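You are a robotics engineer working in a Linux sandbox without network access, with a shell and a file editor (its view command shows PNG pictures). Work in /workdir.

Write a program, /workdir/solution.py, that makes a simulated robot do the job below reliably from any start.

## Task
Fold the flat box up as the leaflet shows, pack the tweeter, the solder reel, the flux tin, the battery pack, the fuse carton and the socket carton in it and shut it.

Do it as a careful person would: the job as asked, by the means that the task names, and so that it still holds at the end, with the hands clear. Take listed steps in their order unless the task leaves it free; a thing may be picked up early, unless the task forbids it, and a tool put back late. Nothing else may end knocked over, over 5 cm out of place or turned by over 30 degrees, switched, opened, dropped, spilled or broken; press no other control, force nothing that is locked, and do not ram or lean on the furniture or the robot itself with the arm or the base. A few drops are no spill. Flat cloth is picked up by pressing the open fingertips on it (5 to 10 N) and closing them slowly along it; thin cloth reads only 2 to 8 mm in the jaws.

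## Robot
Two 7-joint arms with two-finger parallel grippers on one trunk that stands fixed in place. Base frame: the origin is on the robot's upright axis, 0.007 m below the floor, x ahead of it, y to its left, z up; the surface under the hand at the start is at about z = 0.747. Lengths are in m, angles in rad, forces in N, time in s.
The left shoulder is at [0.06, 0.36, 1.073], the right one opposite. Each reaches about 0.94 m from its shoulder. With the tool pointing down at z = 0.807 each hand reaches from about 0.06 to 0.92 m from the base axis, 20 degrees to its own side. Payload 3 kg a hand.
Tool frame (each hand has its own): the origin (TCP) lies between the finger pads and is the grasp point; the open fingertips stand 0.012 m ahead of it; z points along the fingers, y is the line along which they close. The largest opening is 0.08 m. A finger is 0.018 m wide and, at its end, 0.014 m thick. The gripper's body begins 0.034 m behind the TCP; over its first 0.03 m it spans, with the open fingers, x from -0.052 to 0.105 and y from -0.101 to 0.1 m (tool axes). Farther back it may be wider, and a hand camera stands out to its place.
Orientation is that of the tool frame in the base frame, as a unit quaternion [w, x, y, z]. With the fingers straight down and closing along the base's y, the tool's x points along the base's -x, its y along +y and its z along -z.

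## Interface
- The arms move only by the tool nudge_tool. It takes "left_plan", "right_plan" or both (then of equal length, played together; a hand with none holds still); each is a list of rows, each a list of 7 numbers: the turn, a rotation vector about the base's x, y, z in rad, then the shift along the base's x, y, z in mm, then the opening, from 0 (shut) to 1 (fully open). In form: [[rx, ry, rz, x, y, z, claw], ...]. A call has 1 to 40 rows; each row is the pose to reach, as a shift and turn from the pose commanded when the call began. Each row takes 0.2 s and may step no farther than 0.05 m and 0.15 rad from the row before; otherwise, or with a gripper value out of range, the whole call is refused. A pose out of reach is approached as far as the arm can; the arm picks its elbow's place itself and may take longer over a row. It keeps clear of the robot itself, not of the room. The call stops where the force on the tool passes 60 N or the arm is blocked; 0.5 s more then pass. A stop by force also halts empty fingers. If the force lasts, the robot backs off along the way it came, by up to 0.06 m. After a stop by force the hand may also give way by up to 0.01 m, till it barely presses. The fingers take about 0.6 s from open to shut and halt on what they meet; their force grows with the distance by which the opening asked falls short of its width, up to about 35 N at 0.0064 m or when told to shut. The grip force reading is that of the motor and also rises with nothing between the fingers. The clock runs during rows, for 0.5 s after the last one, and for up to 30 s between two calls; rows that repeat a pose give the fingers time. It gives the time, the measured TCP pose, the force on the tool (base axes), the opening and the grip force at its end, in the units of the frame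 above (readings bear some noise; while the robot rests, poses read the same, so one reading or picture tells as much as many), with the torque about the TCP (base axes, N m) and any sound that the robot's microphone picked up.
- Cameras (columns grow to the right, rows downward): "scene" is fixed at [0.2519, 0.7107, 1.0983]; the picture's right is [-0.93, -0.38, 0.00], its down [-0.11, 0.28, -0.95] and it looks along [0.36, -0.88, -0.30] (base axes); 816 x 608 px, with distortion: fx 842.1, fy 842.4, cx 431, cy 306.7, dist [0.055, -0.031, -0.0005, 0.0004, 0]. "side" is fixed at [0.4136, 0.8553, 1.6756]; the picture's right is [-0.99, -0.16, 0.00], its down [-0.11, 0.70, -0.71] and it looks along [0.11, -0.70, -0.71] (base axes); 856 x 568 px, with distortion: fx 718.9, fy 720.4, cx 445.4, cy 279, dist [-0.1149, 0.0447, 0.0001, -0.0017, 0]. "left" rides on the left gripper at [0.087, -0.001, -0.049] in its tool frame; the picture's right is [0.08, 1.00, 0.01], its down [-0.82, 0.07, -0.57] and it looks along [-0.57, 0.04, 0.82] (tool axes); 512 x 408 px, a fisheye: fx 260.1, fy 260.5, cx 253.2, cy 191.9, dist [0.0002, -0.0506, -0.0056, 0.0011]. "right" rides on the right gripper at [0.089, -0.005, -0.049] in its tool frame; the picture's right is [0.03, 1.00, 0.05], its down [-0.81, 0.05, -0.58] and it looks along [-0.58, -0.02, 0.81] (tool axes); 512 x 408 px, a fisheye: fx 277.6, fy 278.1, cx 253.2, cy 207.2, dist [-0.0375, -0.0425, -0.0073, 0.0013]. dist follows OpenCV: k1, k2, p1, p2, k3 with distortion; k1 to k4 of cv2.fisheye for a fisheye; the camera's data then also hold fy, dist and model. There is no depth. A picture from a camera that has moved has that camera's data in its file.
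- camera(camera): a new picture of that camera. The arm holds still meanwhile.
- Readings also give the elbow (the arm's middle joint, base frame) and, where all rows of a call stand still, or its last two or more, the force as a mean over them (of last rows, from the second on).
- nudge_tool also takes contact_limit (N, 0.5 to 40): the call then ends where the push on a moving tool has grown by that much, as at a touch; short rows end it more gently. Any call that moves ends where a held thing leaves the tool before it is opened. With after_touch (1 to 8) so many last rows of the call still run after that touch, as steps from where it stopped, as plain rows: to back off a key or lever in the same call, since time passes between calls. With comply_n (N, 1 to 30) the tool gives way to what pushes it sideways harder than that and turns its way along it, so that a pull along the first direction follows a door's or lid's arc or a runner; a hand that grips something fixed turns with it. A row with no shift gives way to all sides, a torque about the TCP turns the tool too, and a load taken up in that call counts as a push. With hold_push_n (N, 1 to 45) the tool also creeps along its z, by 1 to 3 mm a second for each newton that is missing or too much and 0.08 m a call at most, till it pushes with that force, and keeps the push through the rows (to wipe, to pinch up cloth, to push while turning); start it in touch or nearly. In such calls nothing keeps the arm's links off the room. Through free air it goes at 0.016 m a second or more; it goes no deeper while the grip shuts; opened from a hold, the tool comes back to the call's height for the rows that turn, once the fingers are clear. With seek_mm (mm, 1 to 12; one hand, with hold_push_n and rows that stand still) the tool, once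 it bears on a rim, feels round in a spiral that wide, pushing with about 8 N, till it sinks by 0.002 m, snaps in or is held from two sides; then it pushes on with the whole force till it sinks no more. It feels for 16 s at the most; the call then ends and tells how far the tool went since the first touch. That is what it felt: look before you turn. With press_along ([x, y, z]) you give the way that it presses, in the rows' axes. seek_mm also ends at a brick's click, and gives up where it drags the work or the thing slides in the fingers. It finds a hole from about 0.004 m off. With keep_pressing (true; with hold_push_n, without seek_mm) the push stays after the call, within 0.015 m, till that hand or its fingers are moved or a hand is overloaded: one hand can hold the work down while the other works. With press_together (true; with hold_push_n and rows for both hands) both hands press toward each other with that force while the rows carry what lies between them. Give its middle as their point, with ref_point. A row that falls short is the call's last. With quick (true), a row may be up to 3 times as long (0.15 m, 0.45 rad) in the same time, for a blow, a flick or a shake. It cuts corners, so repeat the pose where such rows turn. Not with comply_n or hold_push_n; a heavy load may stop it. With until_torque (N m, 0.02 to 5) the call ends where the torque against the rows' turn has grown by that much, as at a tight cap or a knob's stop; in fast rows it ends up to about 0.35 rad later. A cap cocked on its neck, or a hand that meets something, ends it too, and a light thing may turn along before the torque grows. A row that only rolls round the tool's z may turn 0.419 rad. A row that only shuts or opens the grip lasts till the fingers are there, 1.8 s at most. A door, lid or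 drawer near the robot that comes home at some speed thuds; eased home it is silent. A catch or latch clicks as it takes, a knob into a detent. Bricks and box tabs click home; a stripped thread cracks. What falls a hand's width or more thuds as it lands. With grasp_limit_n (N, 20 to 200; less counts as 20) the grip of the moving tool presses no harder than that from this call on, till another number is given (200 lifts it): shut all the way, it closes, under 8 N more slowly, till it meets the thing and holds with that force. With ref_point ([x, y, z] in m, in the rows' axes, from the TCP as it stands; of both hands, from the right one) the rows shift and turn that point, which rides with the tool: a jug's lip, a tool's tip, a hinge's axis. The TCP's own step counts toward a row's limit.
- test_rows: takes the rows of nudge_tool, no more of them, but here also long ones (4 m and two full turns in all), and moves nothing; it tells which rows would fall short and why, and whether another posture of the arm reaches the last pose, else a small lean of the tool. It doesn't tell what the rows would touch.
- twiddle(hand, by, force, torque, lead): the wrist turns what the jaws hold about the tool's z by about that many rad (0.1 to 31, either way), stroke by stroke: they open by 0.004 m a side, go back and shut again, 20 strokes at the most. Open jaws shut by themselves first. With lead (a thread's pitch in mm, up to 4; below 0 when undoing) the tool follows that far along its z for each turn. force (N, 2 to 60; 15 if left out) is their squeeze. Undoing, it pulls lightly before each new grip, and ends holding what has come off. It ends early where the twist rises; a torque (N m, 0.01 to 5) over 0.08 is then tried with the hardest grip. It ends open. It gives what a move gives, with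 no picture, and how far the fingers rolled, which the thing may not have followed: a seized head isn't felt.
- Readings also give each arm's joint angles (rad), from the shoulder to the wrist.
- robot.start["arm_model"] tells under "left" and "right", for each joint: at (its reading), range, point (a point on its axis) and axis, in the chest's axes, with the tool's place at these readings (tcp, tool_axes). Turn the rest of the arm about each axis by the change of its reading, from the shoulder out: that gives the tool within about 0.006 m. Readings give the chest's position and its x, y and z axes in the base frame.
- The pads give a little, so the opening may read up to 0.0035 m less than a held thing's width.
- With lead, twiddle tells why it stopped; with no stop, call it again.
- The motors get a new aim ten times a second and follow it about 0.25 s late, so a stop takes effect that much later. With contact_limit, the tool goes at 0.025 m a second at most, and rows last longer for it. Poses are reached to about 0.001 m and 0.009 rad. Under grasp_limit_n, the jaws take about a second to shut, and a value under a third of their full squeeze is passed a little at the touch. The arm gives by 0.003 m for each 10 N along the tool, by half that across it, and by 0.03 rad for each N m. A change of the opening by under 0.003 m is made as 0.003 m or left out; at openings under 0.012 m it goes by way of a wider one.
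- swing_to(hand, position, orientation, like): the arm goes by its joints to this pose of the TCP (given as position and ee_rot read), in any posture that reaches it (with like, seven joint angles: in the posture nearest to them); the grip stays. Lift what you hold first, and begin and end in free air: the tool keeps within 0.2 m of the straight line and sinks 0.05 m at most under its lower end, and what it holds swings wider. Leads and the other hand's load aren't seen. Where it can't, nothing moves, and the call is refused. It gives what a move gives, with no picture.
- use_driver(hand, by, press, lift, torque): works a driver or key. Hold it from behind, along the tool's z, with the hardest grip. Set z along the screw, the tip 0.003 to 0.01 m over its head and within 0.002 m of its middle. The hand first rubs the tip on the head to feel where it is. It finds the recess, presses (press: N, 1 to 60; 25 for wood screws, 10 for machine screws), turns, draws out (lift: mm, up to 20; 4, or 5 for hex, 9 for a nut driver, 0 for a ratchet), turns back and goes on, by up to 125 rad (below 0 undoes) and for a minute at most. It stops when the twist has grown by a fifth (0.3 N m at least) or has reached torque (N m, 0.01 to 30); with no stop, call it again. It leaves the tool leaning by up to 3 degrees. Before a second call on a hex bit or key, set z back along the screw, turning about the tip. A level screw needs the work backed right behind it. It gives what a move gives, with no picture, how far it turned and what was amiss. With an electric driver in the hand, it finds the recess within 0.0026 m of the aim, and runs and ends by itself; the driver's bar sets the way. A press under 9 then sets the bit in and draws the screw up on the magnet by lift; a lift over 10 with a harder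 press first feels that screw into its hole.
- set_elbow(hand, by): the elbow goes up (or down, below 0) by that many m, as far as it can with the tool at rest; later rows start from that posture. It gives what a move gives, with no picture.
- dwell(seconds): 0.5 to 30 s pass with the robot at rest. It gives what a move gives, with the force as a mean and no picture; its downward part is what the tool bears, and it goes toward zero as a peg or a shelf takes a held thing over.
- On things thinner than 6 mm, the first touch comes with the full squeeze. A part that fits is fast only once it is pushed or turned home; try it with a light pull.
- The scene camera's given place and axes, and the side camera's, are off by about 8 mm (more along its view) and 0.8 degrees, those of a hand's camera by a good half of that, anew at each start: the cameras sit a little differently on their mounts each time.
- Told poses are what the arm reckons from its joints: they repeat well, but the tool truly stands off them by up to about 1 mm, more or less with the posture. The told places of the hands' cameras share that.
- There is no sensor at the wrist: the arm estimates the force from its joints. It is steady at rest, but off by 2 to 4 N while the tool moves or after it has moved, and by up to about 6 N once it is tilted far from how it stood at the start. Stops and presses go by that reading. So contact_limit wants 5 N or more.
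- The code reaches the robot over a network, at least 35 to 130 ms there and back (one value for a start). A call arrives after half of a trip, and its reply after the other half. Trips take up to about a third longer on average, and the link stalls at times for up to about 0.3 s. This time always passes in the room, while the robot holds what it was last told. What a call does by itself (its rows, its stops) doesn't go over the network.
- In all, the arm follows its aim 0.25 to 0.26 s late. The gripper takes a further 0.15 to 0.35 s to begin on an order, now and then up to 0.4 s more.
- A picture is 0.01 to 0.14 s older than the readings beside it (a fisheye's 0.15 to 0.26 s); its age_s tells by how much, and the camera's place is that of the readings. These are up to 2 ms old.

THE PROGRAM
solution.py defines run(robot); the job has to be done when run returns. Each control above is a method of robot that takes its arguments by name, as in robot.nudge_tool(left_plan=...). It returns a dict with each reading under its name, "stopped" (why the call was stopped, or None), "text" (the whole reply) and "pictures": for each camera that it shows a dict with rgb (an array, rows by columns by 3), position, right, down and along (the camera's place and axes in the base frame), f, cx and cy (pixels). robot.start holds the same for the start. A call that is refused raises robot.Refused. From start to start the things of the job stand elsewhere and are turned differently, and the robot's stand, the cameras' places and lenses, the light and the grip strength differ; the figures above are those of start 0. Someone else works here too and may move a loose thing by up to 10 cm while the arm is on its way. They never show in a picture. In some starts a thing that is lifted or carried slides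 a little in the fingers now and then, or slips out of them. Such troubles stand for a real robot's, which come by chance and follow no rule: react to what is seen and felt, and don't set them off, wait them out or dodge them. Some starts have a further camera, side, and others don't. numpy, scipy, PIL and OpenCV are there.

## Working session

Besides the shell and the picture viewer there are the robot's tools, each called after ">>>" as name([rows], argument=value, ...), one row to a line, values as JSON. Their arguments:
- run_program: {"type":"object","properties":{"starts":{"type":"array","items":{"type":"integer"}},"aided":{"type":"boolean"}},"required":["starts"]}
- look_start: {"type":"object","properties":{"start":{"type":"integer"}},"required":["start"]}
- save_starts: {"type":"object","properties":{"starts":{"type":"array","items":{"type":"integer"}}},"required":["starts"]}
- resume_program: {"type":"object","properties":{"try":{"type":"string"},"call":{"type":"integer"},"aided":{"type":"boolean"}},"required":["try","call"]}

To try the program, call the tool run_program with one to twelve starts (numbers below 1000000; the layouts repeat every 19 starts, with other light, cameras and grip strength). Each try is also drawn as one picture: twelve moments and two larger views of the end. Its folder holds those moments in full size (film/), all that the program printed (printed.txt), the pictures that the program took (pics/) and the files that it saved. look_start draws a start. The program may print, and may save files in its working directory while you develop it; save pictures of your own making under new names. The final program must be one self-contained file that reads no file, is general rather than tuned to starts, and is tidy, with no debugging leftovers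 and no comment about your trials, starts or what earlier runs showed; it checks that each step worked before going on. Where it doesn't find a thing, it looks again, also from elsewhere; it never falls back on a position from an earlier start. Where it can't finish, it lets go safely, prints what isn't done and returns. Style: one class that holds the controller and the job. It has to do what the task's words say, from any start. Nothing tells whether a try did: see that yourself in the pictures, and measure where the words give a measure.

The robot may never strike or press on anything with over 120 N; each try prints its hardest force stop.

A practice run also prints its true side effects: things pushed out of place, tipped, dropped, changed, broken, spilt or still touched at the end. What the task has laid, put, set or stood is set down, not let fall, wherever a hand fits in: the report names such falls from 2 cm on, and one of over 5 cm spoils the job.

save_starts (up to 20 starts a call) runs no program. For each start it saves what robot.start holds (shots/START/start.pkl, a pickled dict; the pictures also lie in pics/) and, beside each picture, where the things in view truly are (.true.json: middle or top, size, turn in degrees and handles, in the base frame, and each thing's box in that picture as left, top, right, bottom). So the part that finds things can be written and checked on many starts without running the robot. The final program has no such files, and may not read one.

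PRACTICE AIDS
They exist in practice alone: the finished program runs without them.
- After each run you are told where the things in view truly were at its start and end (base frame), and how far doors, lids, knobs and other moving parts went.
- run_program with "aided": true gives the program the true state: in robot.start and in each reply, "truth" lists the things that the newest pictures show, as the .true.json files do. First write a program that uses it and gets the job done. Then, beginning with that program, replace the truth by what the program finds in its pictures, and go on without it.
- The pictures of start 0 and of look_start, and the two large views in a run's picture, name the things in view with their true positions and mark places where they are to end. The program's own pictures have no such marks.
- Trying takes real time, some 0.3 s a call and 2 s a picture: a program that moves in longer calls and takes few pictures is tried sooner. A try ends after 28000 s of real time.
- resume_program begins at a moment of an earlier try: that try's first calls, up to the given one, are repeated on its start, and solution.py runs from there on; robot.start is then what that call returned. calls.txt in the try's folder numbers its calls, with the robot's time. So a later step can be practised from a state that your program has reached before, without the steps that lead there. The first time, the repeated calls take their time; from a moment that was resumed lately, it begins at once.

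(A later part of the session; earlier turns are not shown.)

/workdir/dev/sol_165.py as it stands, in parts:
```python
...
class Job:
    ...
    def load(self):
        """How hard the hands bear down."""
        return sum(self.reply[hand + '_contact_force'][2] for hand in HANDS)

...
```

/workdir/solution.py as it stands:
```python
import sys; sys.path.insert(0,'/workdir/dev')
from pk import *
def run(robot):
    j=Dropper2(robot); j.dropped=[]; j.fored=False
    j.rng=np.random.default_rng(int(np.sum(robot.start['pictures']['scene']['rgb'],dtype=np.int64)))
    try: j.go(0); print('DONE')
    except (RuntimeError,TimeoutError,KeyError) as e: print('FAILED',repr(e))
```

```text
truly, parts that move: flat box inner wall turns from 90 (shut) to 0 (open) degrees: 0 at the start, 0 to 110 on the way, 91.6 at the end; flat box left front ear turns from 90 (shut) to 0 (open) degrees: -0 at the start, -20.5 to 139.4 on the way, 89.6 at the end; flat box wall top turns from 90 (shut) to 0 (open) degrees: -0 at the start, -0 to 97.8 on the way, 87.5 at the end; flat box front wall turns from 90 (shut) to 0 (open) degrees: -0 at the start, -0 to 93.7 on the way, 89.3 at the end; flat box right lid wing turns from 90 (shut) to 0 (open) degrees: 0 at the start, 0 to 98.6 on the way, 51.7 at the end; flat box left side turns from 90 (shut) to 0 (open) degrees: 0 at the start, 0 to 145.2 on the way, 89.2 at the end; flat box lid flap turns from 90 (shut) to 0 (open) degrees: 0 at the start, 0 to 2.3 on the way, 1.3 at the end; flat box lid turns from 90 (shut) to 0 (open) degrees: 0 at the start, -0.1 to 8.6 on the way, 3.8 at the end
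FAILED TimeoutError('folding the far wing')

start 43705: the program ran to its end; ended at 2286 s after 1359 calls; force stops 0; side effects: tweeter was let fall 5 cm into its place; picture: runs/171_start43705/film.png
truly, at the start (base frame, m): flat box middle [0.532, 0.061, 0.736], turned -176.0 degrees; tweeter middle [0.587, 0.359, 0.745], turned 160.0 degrees; flat box inside top [0.532, 0.059, 0.738], turned -176.0 degrees; solder reel middle [0.679, -0.215, 0.745], turned 140.0 degrees; flux tin middle [0.504, 0.292, 0.744], turned -41.0 degrees; battery pack middle [0.394, -0.275, 0.742], turned -67.0 degrees; fuse carton middle [0.61, 0.291, 0.744], turned -178.0 degrees; socket carton middle [0.552, -0.312, 0.744], turned 127.0 degrees; flat box right lid wing middle [0.437, -0.152, 0.736], turned to 0.0 degrees (shut 90.0, open 0.0); flat box lid flap middle [0.553, -0.236, 0.736], turned to 0.0 degrees (shut 90.0, open 0.0); flat box lid middle [0.546, -0.142, 0.736], turned to 0.0 degrees (shut 90.0, open 0.0); flat box inner wall middle [0.521, 0.216, 0.736], turned to 0.0 degrees (shut 90.0, open 0.0); flat box wall top middle [0.523, 0.191, 0.736], turned to -0.0 degrees (shut 90.0, open 0.0); flat box left front ear middle [0.643, 0.176, 0.736], turned to -0.0 degrees (shut 90.0, open 0.0); flat box right back ear middle [0.421, -0.051, 0.736], turned to 0.0 degrees (shut 90.0, open 0.0); flat box back wall middle [0.539, -0.043, 0.736], turned to -0.0 degrees (shut 90.0, open 0.0)
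truly, at the end (base frame, m): flat box middle [0.527, 0.054, 0.736], turned -180.0 degrees; tweeter middle [0.522, 0.013, 0.748], turned -156.0 degrees; flat box inside top [0.527, 0.053, 0.738], turned -180.0 degrees; solder reel middle [0.571, 0.016, 0.748], turned 77.0 degrees; battery pack middle [0.525, 0.076, 0.745], turned 0.0 degrees; fuse carton middle [0.466, 0.078, 0.747], turned 180.0 degrees; socket carton middle [0.582, 0.079, 0.747], turned 180.0 degrees; flat box lid middle [0.527, 0.049, 0.781], turned to 89.9 degrees (shut 90.0, open 0.0); flat box wall top middle [0.527, 0.133, 0.781], turned to 86.2 degrees (shut 90.0, open 0.0); flat box lid flap middle [0.527, 0.126, 0.763], turned to 90.2 degrees (shut 90.0, open 0.0); flat box inner wall middle [0.527, 0.129, 0.759], turned to 92.9 degrees (shut 90.0, open 0.0); flat box front wall middle [0.527, 0.136, 0.759], turned to 89.3 degrees (shut 90.0, open 0.0); flat box left lid wing middle [0.62, 0.053, 0.764], turned to 87.4 degrees (shut 90.0, open 0.0); flat box right lid wing middle [0.434, 0.052, 0.764], turned to 87.4 degrees (shut 90.0, open 0.0); flat box left front ear middle [0.595, 0.133, 0.759], turned to 89.6 degrees (shut 90.0, open 0.0); flat box right front ear middle [0.458, 0.133, 0.759], turned to 89.6 degrees (shut 90.0, open 0.0)
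truly, parts that move: flat box right lid wing turns from 90 (shut) to 0 (open) degrees: 0 at the start, 0 to 116.6 on the way, 87.4 at the end; flat box lid flap turns from 90 (shut) to 0 (open) degrees: 0 at the start, 0 to 124.1 on the way, 90.2 at the end; flat box lid turns from 90 (shut) to 0 (open) degrees: 0 at the start, -0.3 to 89.9 on the way, 89.9 at the end; flat box inner wall turns from 90 (shut) to 0 (open) degrees: 0 at the start, 0 to 110.1 on the way, 92.9 at the end; flat box wall top turns from 90 (shut) to 0 (open) degrees: -0 at the start, -0 to 98.9 on the way, 86.2 at the end; flat box left front ear turns from 90 (shut) to 0 (open) degrees: -0 at the start, -18.8 to 138.5 on the way, 89.6 at the end; flat box right back ear turns from 90 (shut) to 0 (open) degrees: 0 at the start, -18.6 to 157.4 on the way, 91.1 at the end; flat box back wall turns from 90 (shut) to 0 (open) degrees: -0 at the start, -0 to 90.8 on the way, 90 at the end
Carrying the battery pack: stopped in row 2 (right hand): the held thing left the tool; the commanded pose is now the measured one
759 DROP at [-11.  20.  58.]
Carrying the tweeter: left the tool
774 take tweeter [-21.   2.] true [-18.   2.  13.] 0 b[1. 1. 1.] y-0 
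812 DROP at [-209.  264.   61.]
Carrying the solder reel: left the tool
828 take solder reel [-251.  327.] true [-247.  327.   10.] 0 b[1. 1. 1.] y0 
911 DROP at [-40. 290.  93.]
Carrying the battery pack: left the tool
929 take battery pack [-53. 349.] true [-52. 349.   7.] 0 b[1. 1. 1.] y-0 
967 take battery pack [-68. 430.] true [-66. 430.   7.] 0 b[1. 1. 1.] y-0 
DONE

start 43708: the program ran to its end; ended at 1685 s after 971 calls; force stops 0; side effects: none; picture: runs/171_start43708/film.png
truly, at the start (base frame, m): flat box middle [0.703, -0.104, 0.742], turned 169.0 degrees; tweeter middle [0.631, 0.235, 0.752], turned 167.0 degrees; flat box inside top [0.703, -0.105, 0.744], turned 169.0 degrees; solder reel middle [0.512, -0.144, 0.75], turned -46.0 degrees; flux tin middle [0.809, 0.163, 0.75], turned -119.0 degrees; battery pack middle [0.541, 0.021, 0.749], turned 165.0 degrees; fuse carton middle [0.91, -0.404, 0.751], turned -100.0 degrees; socket carton middle [0.65, -0.462, 0.751], turned -39.0 degrees; flat box lid flap middle [0.649, -0.396, 0.742], turned to 0.0 degrees (shut 90.0, open 0.0); flat box right lid wing middle [0.558, -0.286, 0.742], turned to 0.0 degrees (shut 90.0, open 0.0); flat box lid middle [0.666, -0.303, 0.742], turned to 0.0 degrees (shut 90.0, open 0.0); flat box inner wall middle [0.732, 0.049, 0.742], turned to 0.0 degrees (shut 90.0, open 0.0); flat box right front ear middle [0.606, 0.023, 0.742], turned to -0.0 degrees (shut 90.0, open 0.0); flat box wall top middle [0.727, 0.024, 0.742], turned to -0.0 degrees (shut 90.0, open 0.0); flat box front wall middle [0.722, -0.001, 0.742], turned to -0.0 degrees (shut 90.0, open 0.0); flat box right back ear middle [0.568, -0.184, 0.742], turned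 to 0.0 degrees (shut 90.0, open 0.0)
truly, at the end (base frame, m): flat box middle [0.567, 0.091, 0.742], turned 176.0 degrees; tweeter middle [0.565, 0.05, 0.755], turned 178.0 degrees; flat box inside top [0.566, 0.089, 0.744], turned 176.0 degrees; solder reel middle [0.616, 0.053, 0.753], turned 136.0 degrees; flux tin middle [0.514, 0.055, 0.753], turned -108.0 degrees; battery pack middle [0.763, 0.136, 0.749], turned -107.0 degrees; fuse carton middle [0.91, -0.404, 0.751], turned -100.0 degrees; socket carton middle [0.594, -0.507, 0.751], turned -16.0 degrees; flat box left side middle [0.663, 0.085, 0.765], turned to 89.3 degrees (shut 90.0, open 0.0); flat box left front ear middle [0.639, 0.165, 0.765], turned to 89.6 degrees (shut 90.0, open 0.0); flat box left back ear middle [0.633, 0.009, 0.765], turned to 90.9 degrees (shut 90.0, open 0.0); flat box wall top middle [0.571, 0.169, 0.787], turned to 90.4 degrees (shut 90.0, open 0.0); flat box inner wall middle [0.571, 0.166, 0.765], turned to 88.7 degrees (shut 90.0, open 0.0); flat box front wall middle [0.572, 0.173, 0.765], turned to 89.3 degrees (shut 90.0, open 0.0); leaflet middle [0.974, -0.051, 0.874], turned -96.0 degrees; flat box back wall middle [0.56, -0.013, 0.745], turned to 5.4 degrees (shut 90.0, open 0.0)
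truly, parts that move: flat box lid flap turns from 90 (shut) to 0 (open) degrees: 0 at the start, 0 to 121.3 on the way, 63.9 at the end; flat box right lid wing turns from 90 (shut) to 0 (open) degrees: 0 at the start, 0 to 100.4 on the way, 52.6 at the end; flat box lid turns from 90 (shut) to 0 (open) degrees: 0 at the start, -0.2 to 8.2 on the way, 3.7 at the end; flat box inner wall turns from 90 (shut) to 0 (open) degrees: 0 at the start, 0 to 109.3 on the way, 88.7 at the end; flat box right front ear turns from 90 (shut) to 0 (open) degrees: -0 at the start, -14.4 to 137.8 on the way, 89.6 at the end; flat box wall top turns from 90 (shut) to 0 (open) degrees: -0 at the start, -0 to 98.5 on the way, 90.4 at the end; flat box front wall turns from 90 (shut) to 0 (open) degrees: -0 at the start, -0 to 93.7 on the way, 89.3 at the end; flat box right back ear turns from 90 (shut) to 0 (open) degrees: 0 at the start, -14.7 to 159.4 on the way, 92.1 at the end
767 DROP at [-22. 255.  91.]
Carrying the solder reel: left the tool
789 uncovered [-14. 316.  -0.] -> [-11. 354.   0.]
798 take solder reel [-10. 353.] true [ -8. 355.   9.] 0 b[-0.  1.  1.] y-0 
856 DROP at [  2. -22.  71.]
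Carrying the battery pack: left the tool
864 take battery pack [-24. -41.] true [-22. -41.  11.] 0 b[-0.  2.  1.] y-0 
Setback in packing the battery pack: stopped in row 3 (left hand): the force on the tool changed by as much as was asked; the commanded pose now lies on the row's line, as far along as the tool got
878 take battery pack [-25. -42.] true [-21. -42.  11.] 0 b[-0.  2.  1.] y-0 
898 take battery pack [-194.  -54.] true [-193.  -53.    8.] 0 b[-1.  2.  1.] y-0 
919 take battery pack [-195.  -53.] true [-193.  -53.    8.] 0 b[-0.  2.  1.] y-0 
940 take battery pack [-195.  -53.] true [-193.  -52.    8.] 0 b[-1.  1.  1.] y-0 
961 take battery pack [-194.  -55.] true [-193.  -53.    8.] 0 b[-0.  1.  1.] y-0 
FAILED TimeoutError('packing the battery pack')

start 43711: the program ran to its end; ended at 3136 s after 1651 calls; force stops 0; side effects: sp fuses was dropped, not set down; picture: runs/171_start43711/film.png
truly, at the start (base frame, m): flat box middle [0.539, -0.021, 0.734], turned 167.0 degrees; tweeter middle [0.659, 0.204, 0.742], turned 11.0 degrees; flat box inside top [0.538, -0.023, 0.735], turned 167.0 degrees; solder reel middle [0.591, 0.192, 0.742], turned 102.0 degrees; flux tin middle [0.565, 0.262, 0.741], turned -35.0 degrees; battery pack middle [0.666, -0.239, 0.74], turned -119.0 degrees; fuse carton middle [0.346, -0.325, 0.741], turned -58.0 degrees; socket carton middle [0.595, -0.462, 0.742], turned -161.0 degrees; flat box left lid wing middle [0.6, -0.246, 0.734], turned to 0.0 degrees (shut 90.0, open 0.0); flat box lid middle [0.494, -0.219, 0.734], turned to 0.0 degrees (shut 90.0, open 0.0); flat box lid flap middle [0.473, -0.312, 0.734], turned to 0.0 degrees (shut 90.0, open 0.0); flat box left back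 ear middle [0.632, -0.149, 0.734], turned to 0.0 degrees (shut 90.0, open 0.0); flat box inner wall middle [0.573, 0.13, 0.734], turned to 0.0 degrees (shut 90.0, open 0.0); flat box wall top middle [0.568, 0.106, 0.734], turned to -0.0 degrees (shut 90.0, open 0.0); flat box front wall middle [0.562, 0.08, 0.734], turned to -0.0 degrees (shut 90.0, open 0.0); flat box back wall middle [0.516, -0.123, 0.734], turned to -0.0 degrees (shut 90.0, open 0.0)
truly, at the end (base frame, m): flat box middle [0.438, 0.017, 0.734], turned 179.0 degrees; tweeter middle [0.449, -0.039, 0.745], turned 26.0 degrees; flat box inside top [0.438, 0.015, 0.735], turned 179.0 degrees; solder reel middle [0.491, -0.028, 0.745], turned 92.0 degrees; flux tin middle [0.403, -0.041, 0.744], turned 104.0 degrees; battery pack middle [0.434, 0.023, 0.743], turned -174.0 degrees; fuse carton middle [0.445, -0.089, 0.757], turned 89.0 degrees; socket carton middle [0.595, -0.462, 0.742], turned -161.0 degrees; flat box lid middle [0.433, -0.186, 0.739], turned to 3.3 degrees (shut 90.0, open 0.0); flat box right lid wing middle [0.331, -0.186, 0.753], turned to 52.9 degrees (shut 90.0, open 0.0); flat box back wall middle [0.436, -0.087, 0.734], turned to 0.4 degrees (shut 90.0, open 0.0); flat box right back ear middle [0.365, -0.06, 0.757], turned to 88.2 degrees (shut 90.0, open 0.0); flat box lid flap middle [0.431, -0.269, 0.761], turned to 64.3 degrees (shut 90.0, open 0.0); flat box left back ear middle [0.508, -0.063, 0.757], turned to 89.9 degrees (shut 90.0, open 0.0); flat box left lid wing middle [0.535, -0.191, 0.753], turned to 55.9 degrees (shut 90.0, open 0.0); flat box right side middle [0.341, 0.019, 0.756], turned to 89.1 degrees (shut 90.0, open 0.0)
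truly, parts that move: flat box left lid wing turns from 90 (shut) to 0 (open) degrees: 0 at the start, 0 to 106.6 on the way, 55.9 at the end; flat box lid turns from 90 (shut) to 0 (open) degrees: 0 at the start, -0.1 to 8.7 on the way, 3.3 at the end; flat box lid flap turns from 90 (shut) to 0 (open) degrees: 0 at the start, 0 to 123.9 on the way, 64.3 at the end; flat box left back ear turns from 90 (shut) to 0 (open) degrees: 0 at the start, -6.5 to 156.7 on the way, 89.9 at the end; flat box inner wall turns from 90 (shut) to 0 (open) degrees: 0 at the start, 0 to 105.5 on the way, 90.9 at the end; flat box wall top turns from 90 (shut) to 0 (open) degrees: -0 at the start, -0 to 98.3 on the way, 88.2 at the end; flat box front wall turns from 90 (shut) to 0 (open) degrees: -0 at the start, -0 to 94.3 on the way, 89.3 at the end; flat box back wall turns from 90 (shut) to 0 (open) degrees: -0 at the start, -0.3 to 5 on the way, 0.4 at the end
699 DROP at [36. 21. 69.]
Carrying the flux tin: left the tool
712 take flux tin [  1. -31.] true [  1. -30.  12.] 0 b[0. 2. 2.] y0 
741 DROP at [-166.  276.   79.]
Carrying the battery pack: left the tool
753 take battery pack [-186.  326.] true [-185.  327.    8.] 0 b[0. 2. 2.] y0 
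771 take battery pack [-182.  393.] true [-180.  394.    8.] 0 b[-0.  2.  2.] y0 
986 DROP at [ 37. 199.  79.]
Carrying the fuse carton: left the tool
997 take fuse carton [ 17. 217.] true [ 22. 222.  28.] 92 b[0. 2. 2.] y0 
FAILED KeyError('budget')

start 43715: the program ran to its end; ended at 2543 s after 1433 calls; force stops 0; side effects: rig yellow lead b was pushed out of place; sp flux was dropped, not set down; sp pack was dropped, not set down; flux tin was let fall 6 cm into its place; battery pack was let fall 8 cm into its place; picture: runs/171_start43715/film.png
truly, at the start (base frame, m): flat box middle [0.625, -0.066, 0.749], turned -172.0 degrees; tweeter middle [0.507, 0.227, 0.757], turned -139.0 degrees; flat box inside top [0.626, -0.068, 0.75], turned -172.0 degrees; solder reel middle [0.694, -0.443, 0.758], turned 102.0 degrees; flux tin middle [0.763, 0.136, 0.756], turned -8.0 degrees; battery pack middle [0.554, -0.494, 0.756], turned 16.0 degrees; fuse carton middle [0.66, 0.265, 0.756], turned 53.0 degrees; socket carton middle [0.5, -0.303, 0.757], turned 67.0 degrees; flat box right lid wing middle [0.546, -0.285, 0.749], turned to 0.0 degrees (shut 90.0, open 0.0); flat box inner wall middle [0.604, 0.088, 0.749], turned to 0.0 degrees (shut 90.0, open 0.0); flat box right back ear middle [0.522, -0.185, 0.749], turned to 0.0 degrees (shut 90.0, open 0.0); flat box lid middle [0.654, -0.267, 0.749], turned to 0.0 degrees (shut 90.0, open 0.0); flat box wall top middle [0.607, 0.063, 0.749], turned to -0.0 degrees (shut 90.0, open 0.0); flat box lid flap middle [0.667, -0.361, 0.749], turned to 0.0 degrees (shut 90.0, open 0.0); flat box front wall middle [0.611, 0.037, 0.749], turned to -0.0 degrees (shut 90.0, open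 0.0); flat box right front ear middle [0.493, 0.023, 0.749], turned to -0.0 degrees (shut 90.0, open 0.0)
truly, at the end (base frame, m): flat box middle [0.54, 0.182, 0.749], turned -180.0 degrees; tweeter middle [0.541, 0.14, 0.76], turned -113.0 degrees; flat box inside top [0.54, 0.181, 0.75], turned -180.0 degrees; solder reel middle [0.589, 0.146, 0.761], turned 74.0 degrees; flux tin middle [0.549, 0.214, 0.759], turned -58.0 degrees; battery pack middle [0.528, -0.038, 0.76], turned 7.0 degrees; fuse carton middle [0.481, 0.207, 0.759], turned 0.0 degrees; socket carton middle [0.595, 0.206, 0.76], turned -1.0 degrees; flat box lid middle [0.541, -0.021, 0.75], turned to 0.8 degrees (shut 90.0, open 0.0); flat box lid flap middle [0.541, -0.105, 0.768], turned to 65.5 degrees (shut 90.0, open 0.0); flat box right lid wing middle [0.438, -0.024, 0.763], turned to 49.8 degrees (shut 90.0, open 0.0); flat box left lid wing middle [0.642, -0.023, 0.764], turned to 57.0 degrees (shut 90.0, open 0.0); flat box back wall middle [0.541, 0.078, 0.749], turned to 0.0 degrees (shut 90.0, open 0.0); flat box right back ear middle [0.469, 0.105, 0.772], turned to 93.5 degrees (shut 90.0, open 0.0); flat box left back ear middle [0.612, 0.105, 0.772], turned to 90.8 degrees (shut 90.0, open 0.0); yellow jack plug middle [0.48, 0.137, 0.757], turned 125.0 degrees
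truly, parts that move: flat box right lid wing turns from 90 (shut) to 0 (open) degrees: 0 at the start, 0 to 95.2 on the way, 49.8 at the end; flat box inner wall turns from 90 (shut) to 0 (open) degrees: 0 at the start, 0 to 104.7 on the way, 90.7 at the end; flat box right back ear turns from 90 (shut) to 0 (open) degrees: 0 at the start, -4.8 to 162.1 on the way, 93.5 at the end; flat box lid turns from 90 (shut) to 0 (open) degrees: 0 at the start, -0.1 to 7.6 on the way, 0.8 at the end; flat box wall top turns from 90 (shut) to 0 (open) degrees: -0 at the start, -0 to 98.8 on the way, 88.4 at the end; flat box lid flap turns from 90 (shut) to 0 (open) degrees: 0 at the start, 0 to 124.8 on the way, 65.5 at the end; flat box front wall turns from 90 (shut) to 0 (open) degrees: -0 at the start, -0.1 to 94.1 on the way, 89.3 at the end; flat box right front ear turns from 90 (shut) to 0 (open) degrees: -0 at the start, -4.7 to 140.7 on the way, 89.6 at the end
762 DROP at [-122.  225.   83.]
Carrying the solder reel: left the tool
786 uncovered [-153.  296.   -0.] -> [-153.  398.    0.]
794 take solder reel [-152.  400.] true [-149.  402.   10.] 0 b[0. 3. 1.] y-0 
828 DROP at [27. 36. 69.]
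Carrying the flux tin: left the tool
888 take flux tin [  52. -254.] true [-25. -36.  11.] 180 b[0. 3. 1.] y-0 
918 DROP at [ -2. 175.  67.]
Carrying the battery pack: left the tool
931 take battery pack [ -0. 219.] true [  4. 223.  15.] 2 b[1. 3. 1.] y-0 
Carrying the battery pack: stopped in row 6 (right hand): the force on the tool changed by as much as was asked; the commanded pose now lies on the row's line, as far along as the tool got
1279 take battery pack [  3. 219.] true [  6. 222.  13.] 2 b[1. 2. 1.] y-0 
Carrying the battery pack: stopped in row 6 (right hand): the force on the tool changed by as much as was asked; the commanded pose now lies on the row's line, as far along as the tool got
1307 take battery pack [  5. 218.] true [  8. 221.  13.] 1 b[1. 2. 1.] y-0 
Carrying the battery pack: stopped in row 6 (right hand): the force on the tool changed by as much as was asked; the commanded pose now lies on the row's line, as far along as the tool got
1335 take battery pack [  5. 219.] true [  8. 222.  13.] 1 b[1. 3. 1.] y0 
Carrying the battery pack: stopped in row 6 (right hand): the force on the tool changed by as much as was asked; the commanded pose now lies on the row's line, as far along as the tool got
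1363 take battery pack [  4. 218.] true [  7. 221.  13.] 1 b[0. 2. 1.] y0 
Carrying the battery pack: stopped in row 6 (right hand): the force on the tool changed by as much as was asked; the commanded pose now lies on the row's line, as far along as the tool got
1391 take battery pack [  6. 218.] true [  9. 222.  13.] 1 b[1. 2. 1.] y-0 
Carrying the battery pack: stopped in row 6 (right hand): the force on the tool changed by as much as was asked; the commanded pose now lies on the row's line, as far along as the tool got
1419 take battery pack [  9. 220.] true [ 12. 223.  13.] 1 b[0. 2. 1.] y-0 
Carrying the battery pack: stopped in row 6 (right hand): the force on the tool changed by as much as was asked; the commanded pose now lies on the row's line, as far along as the tool got
FAILED TimeoutError('packing the parts')

start 43704: the program ran to its end; ended at 1753 s after 1090 calls; force stops 0; side effects: none; picture: runs/171_start43704/film.png
truly, at the start (base frame, m): flat box middle [0.599, 0.006, 0.748], turned 143.0 degrees; tweeter middle [0.516, -0.364, 0.757], turned -143.0 degrees; flat box inside top [0.598, 0.005, 0.75], turned 143.0 degrees; solder reel middle [0.691, -0.284, 0.757], turned -146.0 degrees; flux tin middle [0.511, 0.28, 0.755], turned 34.0 degrees; battery pack middle [0.456, 0.167, 0.755], turned 127.0 degrees; fuse carton middle [0.423, -0.327, 0.756], turned 179.0 degrees; socket carton middle [0.8, 0.255, 0.757], turned 89.0 degrees; flat box right front ear middle [0.569, 0.164, 0.748], turned to -0.0 degrees (shut 90.0, open 0.0); flat box right side middle [0.504, 0.079, 0.748], turned to 0.0 degrees (shut 90.0, open 0.0); flat box left lid wing middle [0.561, -0.224, 0.748], turned to 0.0 degrees (shut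 90.0, open 0.0); flat box inner wall middle [0.693, 0.13, 0.748], turned to 0.0 degrees (shut 90.0, open 0.0); flat box wall top middle [0.678, 0.11, 0.748], turned to -0.0 degrees (shut 90.0, open 0.0); flat box front wall middle [0.662, 0.089, 0.748], turned to -0.0 degrees (shut 90.0, open 0.0); flat box lid flap middle [0.418, -0.231, 0.748], turned to 0.0 degrees (shut 90.0, open 0.0); green jack plug middle [0.566, 0.457, 0.754], turned 176.0 degrees
truly, at the end (base frame, m): flat box middle [0.538, 0.169, 0.748], turned -151.0 degrees; tweeter middle [0.558, 0.134, 0.76], turned -117.0 degrees; flat box inside top [0.539, 0.168, 0.75], turned -151.0 degrees; solder reel middle [0.6, 0.159, 0.76], turned 96.0 degrees; flux tin middle [0.513, 0.11, 0.758], turned -178.0 degrees; battery pack middle [0.755, 0.167, 0.755], turned 78.0 degrees; fuse carton middle [0.398, -0.372, 0.756], turned 178.0 degrees; socket carton middle [0.8, 0.255, 0.757], turned 89.0 degrees; flat box left side middle [0.623, 0.216, 0.771], turned to 89.3 degrees (shut 90.0, open 0.0); flat box left back ear middle [0.638, 0.136, 0.771], turned to 90.7 degrees (shut 90.0, open 0.0); flat box left front ear middle [0.559, 0.271, 0.771], turned to 89.6 degrees (shut 90.0, open 0.0); flat box left lid wing middle [0.725, 0.042, 0.782], turned to 58.0 degrees (shut 90.0, open 0.0); flat box wall top middle [0.5, 0.238, 0.793], turned to 89.4 degrees (shut 90.0, open 0.0); flat box inner wall middle [0.502, 0.234, 0.771], turned to 89.7 degrees (shut 90.0, open 0.0); flat box front wall middle [0.498, 0.241, 0.771], turned to 89.3 degrees (shut 90.0, open 0.0); flat box back wall middle [0.589, 0.078, 0.751], turned to 6.2 degrees (shut 90.0, open 0.0)
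truly, parts that move: flat box right front ear turns from 90 (shut) to 0 (open) degrees: -0 at the start, -18.6 to 141.3 on the way, 89.6 at the end; flat box right side turns from 90 (shut) to 0 (open) degrees: 0 at the start, 0 to 144.6 on the way, 89.3 at the end; flat box left lid wing turns from 90 (shut) to 0 (open) degrees: 0 at the start, 0 to 110 on the way, 58 at the end; flat box inner wall turns from 90 (shut) to 0 (open) degrees: 0 at the start, 0 to 108 on the way, 89.7 at the end; flat box wall top turns from 90 (shut) to 0 (open) degrees: -0 at the start, -0.1 to 99 on the way, 89.4 at the end; flat box front wall turns from 90 (shut) to 0 (open) degrees: -0 at the start, -0 to 93.6 on the way, 89.3 at the end; flat box lid flap turns from 90 (shut) to 0 (open) degrees: 0 at the start, 0 to 118.1 on the way, 60.7 at the end; flat box lid turns from 90 (shut) to 0 (open) degrees: 0 at the start, 0 to 9.3 on the way, 4.4 at the end
Carrying the flux tin: stopped in row 6 (left hand): the force on the tool changed by as much as was asked; the commanded pose now lies on the row's line, as far along as the tool got
647 DROP at [-50. 361.  80.]
Carrying the tweeter: left the tool
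659 take tweeter [-60. 425.] true [-60. 424.  10.] 0 b[0. 1. 1.] y-0 
693 DROP at [-109.  174.   76.]
Carrying the solder reel: left the tool
Setback in packing the solder reel: the solder reel was not found
835 uncovered [ -0. 280.   0.] -> [228. 302.   0.]
865 take solder reel [ 97. 352.] true [ 99. 352.  10.] 0 b[-0.  2.  1.] y-0 
903 DROP at [50. 40. 71.]
Carrying the flux tin: left the tool
913 take flux tin [26. -8.] true [27. -9. 11.] 0 b[-1.  2.  1.] y-0 
Setback in packing the battery pack: the battery pack was missed
FAILED TimeoutError('packing the battery pack')

start 43713: the program ran to its end; ended at 1679 s after 1001 calls; force stops 1, the hardest at 73 N; side effects: sp tweeter was dropped, not set down; tweeter was let fall 6 cm into its place; picture: runs/171_start43713/film.png
truly, at the start (base frame, m): flat box middle [0.555, 0.038, 0.732], turned -12.0 degrees; tweeter middle [0.694, -0.28, 0.742], turned 163.0 degrees; flat box inside top [0.555, 0.04, 0.733], turned -12.0 degrees; solder reel middle [0.801, 0.329, 0.741], turned -79.0 degrees; flux tin middle [0.443, 0.279, 0.74], turned 2.0 degrees; battery pack middle [0.51, 0.425, 0.739], turned 175.0 degrees; fuse carton middle [0.558, -0.332, 0.74], turned 123.0 degrees; socket carton middle [0.635, -0.416, 0.741], turned 57.0 degrees; flat box lid middle [0.597, 0.237, 0.732], turned to 0.0 degrees (shut 90.0, open 0.0); flat box right lid wing middle [0.705, 0.217, 0.732], turned to 0.0 degrees (shut 90.0, open 0.0); flat box lid flap middle [0.617, 0.33, 0.732], turned to 0.0 degrees (shut 90.0, open 0.0); flat box back wall middle [0.577, 0.14, 0.732], turned to -0.0 degrees (shut 90.0, open 0.0); flat box inner wall middle [0.523, -0.114, 0.732], turned to 0.0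 degrees (shut 90.0, open 0.0); flat box left lid wing middle [0.491, 0.263, 0.732], turned to 0.0 degrees (shut 90.0, open 0.0); flat box right back ear middle [0.693, 0.115, 0.732], turned to 0.0 degrees (shut 90.0, open 0.0); flat box wall top middle [0.528, -0.089, 0.732], turned to -0.0 degrees (shut 90.0, open 0.0)
truly, at the end (base frame, m): flat box middle [0.509, -0.09, 0.732], turned -14.0 degrees; tweeter middle [0.538, -0.132, 0.745], turned 13.0 degrees; flat box inside top [0.509, -0.088, 0.733], turned -14.0 degrees; solder reel middle [0.801, 0.329, 0.741], turned -79.0 degrees; flux tin middle [0.427, 0.392, 0.74], turned 20.0 degrees; battery pack middle [0.51, 0.425, 0.739], turned 175.0 degrees; fuse carton middle [0.582, -0.349, 0.74], turned -179.0 degrees; socket carton middle [0.635, -0.416, 0.741], turned 57.0 degrees; flat box lid flap middle [0.576, 0.182, 0.784], turned to 67.2 degrees (shut 90.0, open 0.0); flat box wall top middle [0.49, -0.166, 0.777], turned to 88.3 degrees (shut 90.0, open 0.0); flat box front wall middle [0.489, -0.169, 0.755], turned to 89.3 degrees (shut 90.0, open 0.0); flat box inner wall middle [0.491, -0.162, 0.755], turned to 90.8 degrees (shut 90.0, open 0.0); flat box left front ear middle [0.424, -0.149, 0.755], turned to 89.6 degrees (shut 90.0, open 0.0); flat box right front ear middle [0.556, -0.182, 0.755], turned to 89.6 degrees (shut 90.0, open 0.0); flat box lid middle [0.557, 0.106, 0.752], turned to 4.8 degrees (shut 90.0, open 0.0); flat box left side middle [0.415, -0.066, 0.755], turned to 89.3 degrees (shut 90.0, open 0.0)
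truly, parts that move: flat box lid turns from 90 (shut) to 0 (open) degrees: 0 at the start, -0.2 to 9.4 on the way, 4.8 at the end; flat box right lid wing turns from 90 (shut) to 0 (open) degrees: 0 at the start, 0 to 109.5 on the way, 57.5 at the end; flat box lid flap turns from 90 (shut) to 0 (open) degrees: 0 at the start, 0 to 121.4 on the way, 67.2 at the end; flat box back wall turns from 90 (shut) to 0 (open) degrees: -0 at the start, -0.1 to 6.3 on the way, 6.3 at the end; flat box inner wall turns from 90 (shut) to 0 (open) degrees: 0 at the start, 0 to 108.3 on the way, 90.8 at the end; flat box left lid wing turns from 90 (shut) to 0 (open) degrees: 0 at the start, 0 to 101.5 on the way, 53.1 at the end; flat box right back ear turns from 90 (shut) to 0 (open) degrees: 0 at the start, -16.5 to 158.4 on the way, 91.5 at the end; flat box wall top turns from 90 (shut) to 0 (open) degrees: -0 at the start, -0 to 99 on the way, 88.3 at the end
688 DROP at [-36.   9.  68.]
Carrying the tweeter: left the tool
Setback in packing the tweeter: the tweeter was not found
812 uncovered [ -0. 280.   0.] -> [-249.  295.    0.]
Setback in packing the tweeter: the tweeter was not found
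924 uncovered [ -0. 280.   0.] -> [180.  27.   0.]
978 take tweeter [ 10. 655.] true [-38. -33.  14.] 180 b[0. 1. 1.] y-0 
Setback in packing the tweeter: stopped in row 5 (left hand): the force on the tool passed its limit at 73 N (the readings are from after the stop); the commanded pose is now the measured one
Setback in packing the tweeter: out of reach
Setback in packing the tweeter: out of reach
Setback in packing the tweeter: out of reach
FAILED TimeoutError('packing the tweeter')

start 43734: the program ran to its end; ended at 2762 s after 1503 calls; force stops 2, the hardest at 60 N; side effects: none; picture: runs/171_start43734/film.png
truly, at the start (base frame, m): flat box middle [0.625, -0.066, 0.749], turned -172.0 degrees; tweeter middle [0.507, 0.227, 0.757], turned -139.0 degrees; flat box inside top [0.626, -0.068, 0.75], turned -172.0 degrees; solder reel middle [0.694, -0.443, 0.758], turned 102.0 degrees; flux tin middle [0.763, 0.136, 0.756], turned -8.0 degrees; battery pack middle [0.554, -0.494, 0.756], turned 16.0 degrees; fuse carton middle [0.66, 0.265, 0.756], turned 53.0 degrees; socket carton middle [0.5, -0.303, 0.757], turned 67.0 degrees; flat box right lid wing middle [0.546, -0.285, 0.749], turned to 0.0 degrees (shut 90.0, open 0.0); flat box lid middle [0.654, -0.267, 0.749], turned to 0.0 degrees (shut 90.0, open 0.0); flat box lid flap middle [0.667, -0.361, 0.749], turned to 0.0 degrees (shut 90.0, open 0.0); flat box right back ear middle [0.522, -0.185, 0.749], turned to 0.0 degrees (shut 90.0, open 0.0); flat box back wall middle [0.64, -0.169, 0.749], turned to -0.0 degrees (shut 90.0, open 0.0); flat box left lid wing middle [0.762, -0.255, 0.749], turned to 0.0 degrees (shut 90.0, open 0.0); flat box inner wall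 middle [0.604, 0.088, 0.749], turned to 0.0 degrees (shut 90.0, open 0.0); flat box wall top middle [0.607, 0.063, 0.749], turned to -0.0 degrees (shut 90.0, open 0.0)
truly, at the end (base frame, m): flat box middle [0.566, 0.055, 0.749], turned -179.0 degrees; tweeter middle [0.568, 0.014, 0.76], turned -47.0 degrees; flat box inside top [0.566, 0.053, 0.75], turned -179.0 degrees; solder reel middle [0.614, 0.02, 0.761], turned 116.0 degrees; flux tin middle [0.517, 0.015, 0.759], turned 36.0 degrees; battery pack middle [0.56, 0.078, 0.766], turned 1.0 degrees; fuse carton middle [0.506, 0.076, 0.759], turned 1.0 degrees; socket carton middle [0.621, 0.079, 0.76], turned 1.0 degrees; flat box lid middle [0.566, 0.049, 0.793], turned to 91.9 degrees (shut 90.0, open 0.0); flat box wall top middle [0.564, 0.134, 0.794], turned to 86.8 degrees (shut 90.0, open 0.0); flat box lid flap middle [0.564, 0.126, 0.773], turned to 88.0 degrees (shut 90.0, open 0.0); flat box inner wall middle [0.564, 0.13, 0.772], turned to 92.2 degrees (shut 90.0, open 0.0); flat box front wall middle [0.564, 0.137, 0.771], turned to 89.3 degrees (shut 90.0, open 0.0); flat box right lid wing middle [0.473, 0.05, 0.775], turned to 87.5 degrees (shut 90.0, open 0.0); flat box left lid wing middle [0.659, 0.054, 0.775], turned to 87.5 degrees (shut 90.0, open 0.0); flat box right front ear middle [0.496, 0.132, 0.772], turned to 89.6 degrees (shut 90.0, open 0.0)
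truly, parts that move: flat box right lid wing turns from 90 (shut) to 0 (open) degrees: 0 at the start, 0 to 115.2 on the way, 87.5 at the end; flat box lid turns from 90 (shut) to 0 (open) degrees: 0 at the start, -0.3 to 91.9 on the way, 91.9 at the end; flat box lid flap turns from 90 (shut) to 0 (open) degrees: 0 at the start, 0 to 122.3 on the way, 88 at the end; flat box right back ear turns from 90 (shut) to 0 (open) degrees: 0 at the start, -19.1 to 158.6 on the way, 91.2 at the end; flat box back wall turns from 90 (shut) to 0 (open) degrees: -0 at the start, -0.1 to 90.6 on the way, 89 at the end; flat box left lid wing turns from 90 (shut) to 0 (open) degrees: 0 at the start, 0 to 105.3 on the way, 87.5 at the end; flat box inner wall turns from 90 (shut) to 0 (open) degrees: 0 at the start, 0 to 109.2 on the way, 92.2 at the end; flat box wall top turns from 90 (shut) to 0 (open) degrees: -0 at the start, -0.1 to 98.7 on the way, 86.8 at the end
Setback in folding the near side: stopped in row 1 (right hand): the force on the tool passed its limit at 60 N (the readings are from after the stop); the commanded pose is now the measured one
Setback in folding the near side: stopped in row 1 (right hand): the force on the tool passed its limit at 60 N (the readings are from after the stop); the commanded pose is now the measured one
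Setback in folding the near wing: it found no way there; nothing moved
Carrying the tweeter: stopped in row 1 (left hand): the held thing left the tool; the commanded pose is now the measured one
856 DROP at [ 4. 19. 55.]
Carrying the tweeter: left the tool
870 take tweeter [ 15. -44.] true [ 15. -42.  13.] 0 b[1. 2. 2.] y-0 
899 DROP at [-142.  214.   80.]
Carrying the solder reel: left the tool
911 take solder reel [-173.  275.] true [-169.  277.   11.] 0 b[1. 2. 2.] y-0 
927 take solder reel [-201.  380.] true [-199.  382.   11.] 0 b[1. 2. 2.] y-0 
981 DROP at [-25. 220.  85.]
Carrying the battery pack: left the tool
990 take battery pack [-34. 230.] true [-29. 233.  19.] 90 b[0. 1. 2.] y0 
DONE
```

```bash
cd /workdir && cp dev/sol_165.py solution.py; grep -v '^  !' runs/171_start43702/rep.txt | tail -5 | cut -c1-200; python - <<'E'
import pickle,glob,sys,numpy as np
sys.path.insert(0,'dev')
np.set_printoptions(precision=1,suppress=True,linewidth=200)
for f in sorted(glob.glob('runs/171_start43702/[0-9]*.pkl'),key=lambda f:int(f.split('/')[-1][:-4]))[-11:]:
    D=pickle.load(open(f,'rb')); print(f.split('/')[-1],D['box'],{k:(round(D['angles'][k]),round(D['tangles'].get(k,0))) for k in('back','lid','wing+','wing-','flap')},D['made'])
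E
echo; grep -v '^  !' runs/171_start43700/rep.txt | tail -8 | cut -c1-200; grep '^  !' runs/171_start43700/rep.txt | tail -8 | cut -c1-200
```

```text
337 551s #9 0.00 b[0. 1. 2.] y0 be-=91/88
366 604s #10 0.89 b[1. 1. 2.] y0 li=9/8 ba=36/37
383 637s #11 0.96 b[1. 2. 2.] y0 li=3/3 ba=3/3
410 691s #12 0.96 b[-0. 2. 2.] y-0 w+=52/49
598 1076s #13 0.00 b[-3. 4. 2.] y-1 w-=57/2 ba=6/3
366.pkl [512.2  33.1 738.  178.8] {'back': (37, 36), 'lid': (8, 9), 'wing+': (0, 0), 'wing-': (0, 0), 'flap': (0, 2)} False
383.pkl [512.3  32.9 738.  178.9] {'back': (3, 3), 'lid': (3, 3), 'wing+': (0, 0), 'wing-': (0, 0), 'flap': (0, 1)} False
410.pkl [523.   34.7 738.  177.1] {'back': (3, 4), 'lid': (5, 3), 'wing+': (49, 52), 'wing-': (0, 0), 'flap': (0, 1)} False
435.pkl [524.6  33.9 738.  176.5] {'back': (3, 4), 'lid': (6, 4), 'wing+': (49, 52), 'wing-': (2, 0), 'flap': (0, 1)} True
460.pkl [525.7  33.9 738.  176.2] {'back': (3, 5), 'lid': (7, 4), 'wing+': (49, 52), 'wing-': (2, 0), 'flap': (0, 1)} True
485.pkl [526.2  33.2 738.  175.9] {'back': (3, 5), 'lid': (7, 4), 'wing+': (49, 52), 'wing-': (1, 0), 'flap': (0, 1)} True
510.pkl [527.1  32.9 738.  175.6] {'back': (3, 5), 'lid': (7, 4), 'wing+': (49, 52), 'wing-': (1, 0), 'flap': (0, 1)} True
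524.pkl [502.   30.5 737.9 181.7] {'back': (3, 6), 'lid': (8, 4), 'wing+': (49, 52), 'wing-': (2, 0), 'flap': (0, 1)} False
551.pkl [503.   29.4 737.9 181.4] {'back': (3, 6), 'lid': (8, 4), 'wing+': (49, 52), 'wing-': (1, 0), 'flap': (0, 1)} True
578.pkl [504.4  28.8 737.9 180.8] {'back': (3, 6), 'lid': (8, 4), 'wing+': (49, 52), 'wing-': (2, 0), 'flap': (0, 1)} True
598.pkl [504.4  28.8 737.9 180.8] {'back': (3, 6), 'lid': (8, 4), 'wing+': (49, 52), 'wing-': (2, 57), 'flap': (0, 1)} True

775 take tweeter [131. 349.] true [133. 348.  11.] 0 b[1. 2. 1.] y-0 
835 DROP at [42. 20. 71.]
854 take flux tin [ 13. -46.] true [ 15. -47.  12.] 0 b[0. 2. 1.] y-0 
1090 DROP at [153. 175.  75.]
1102 take fuse carton [179. 232.] true [183. 232.   8.] 0 b[1. 1. 1.] y-0 
1473 2715s #15 0.00 b[1. 2. 1.] y-0 
1491 2750s #16 0.94 b[2. 1. 1.] y-0 
1653 3111s #17 0.76 b[ 2. -1. 1.] y-1 in=93/89 to=86/89 w-=58/89 li=46/85 w+=64/87 ba=14/92
  ! 308 fold_front ['stopped in row 3 (left hand): the held thing left the tool; the commanded pose is now the ']
  ! 310 fold_front ['stopped in row 2 (left hand): the held thing left the tool; the commanded pose is now the ']
  ! 318 press_tabs ['heard: click, click']
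  ! 1572 slide_box ['left hand out of reach, approached as far as the arm can: row 35 (row 35: the arm would me']
  ! 1573 rise ['left hand out of reach, approached as far as the arm can: row 4 (row 4: the arm would meet']<stdin>:5: DeprecationWarning: Pickle, copy, and deepcopy support will be removed from itertools in Python 3.14.
```

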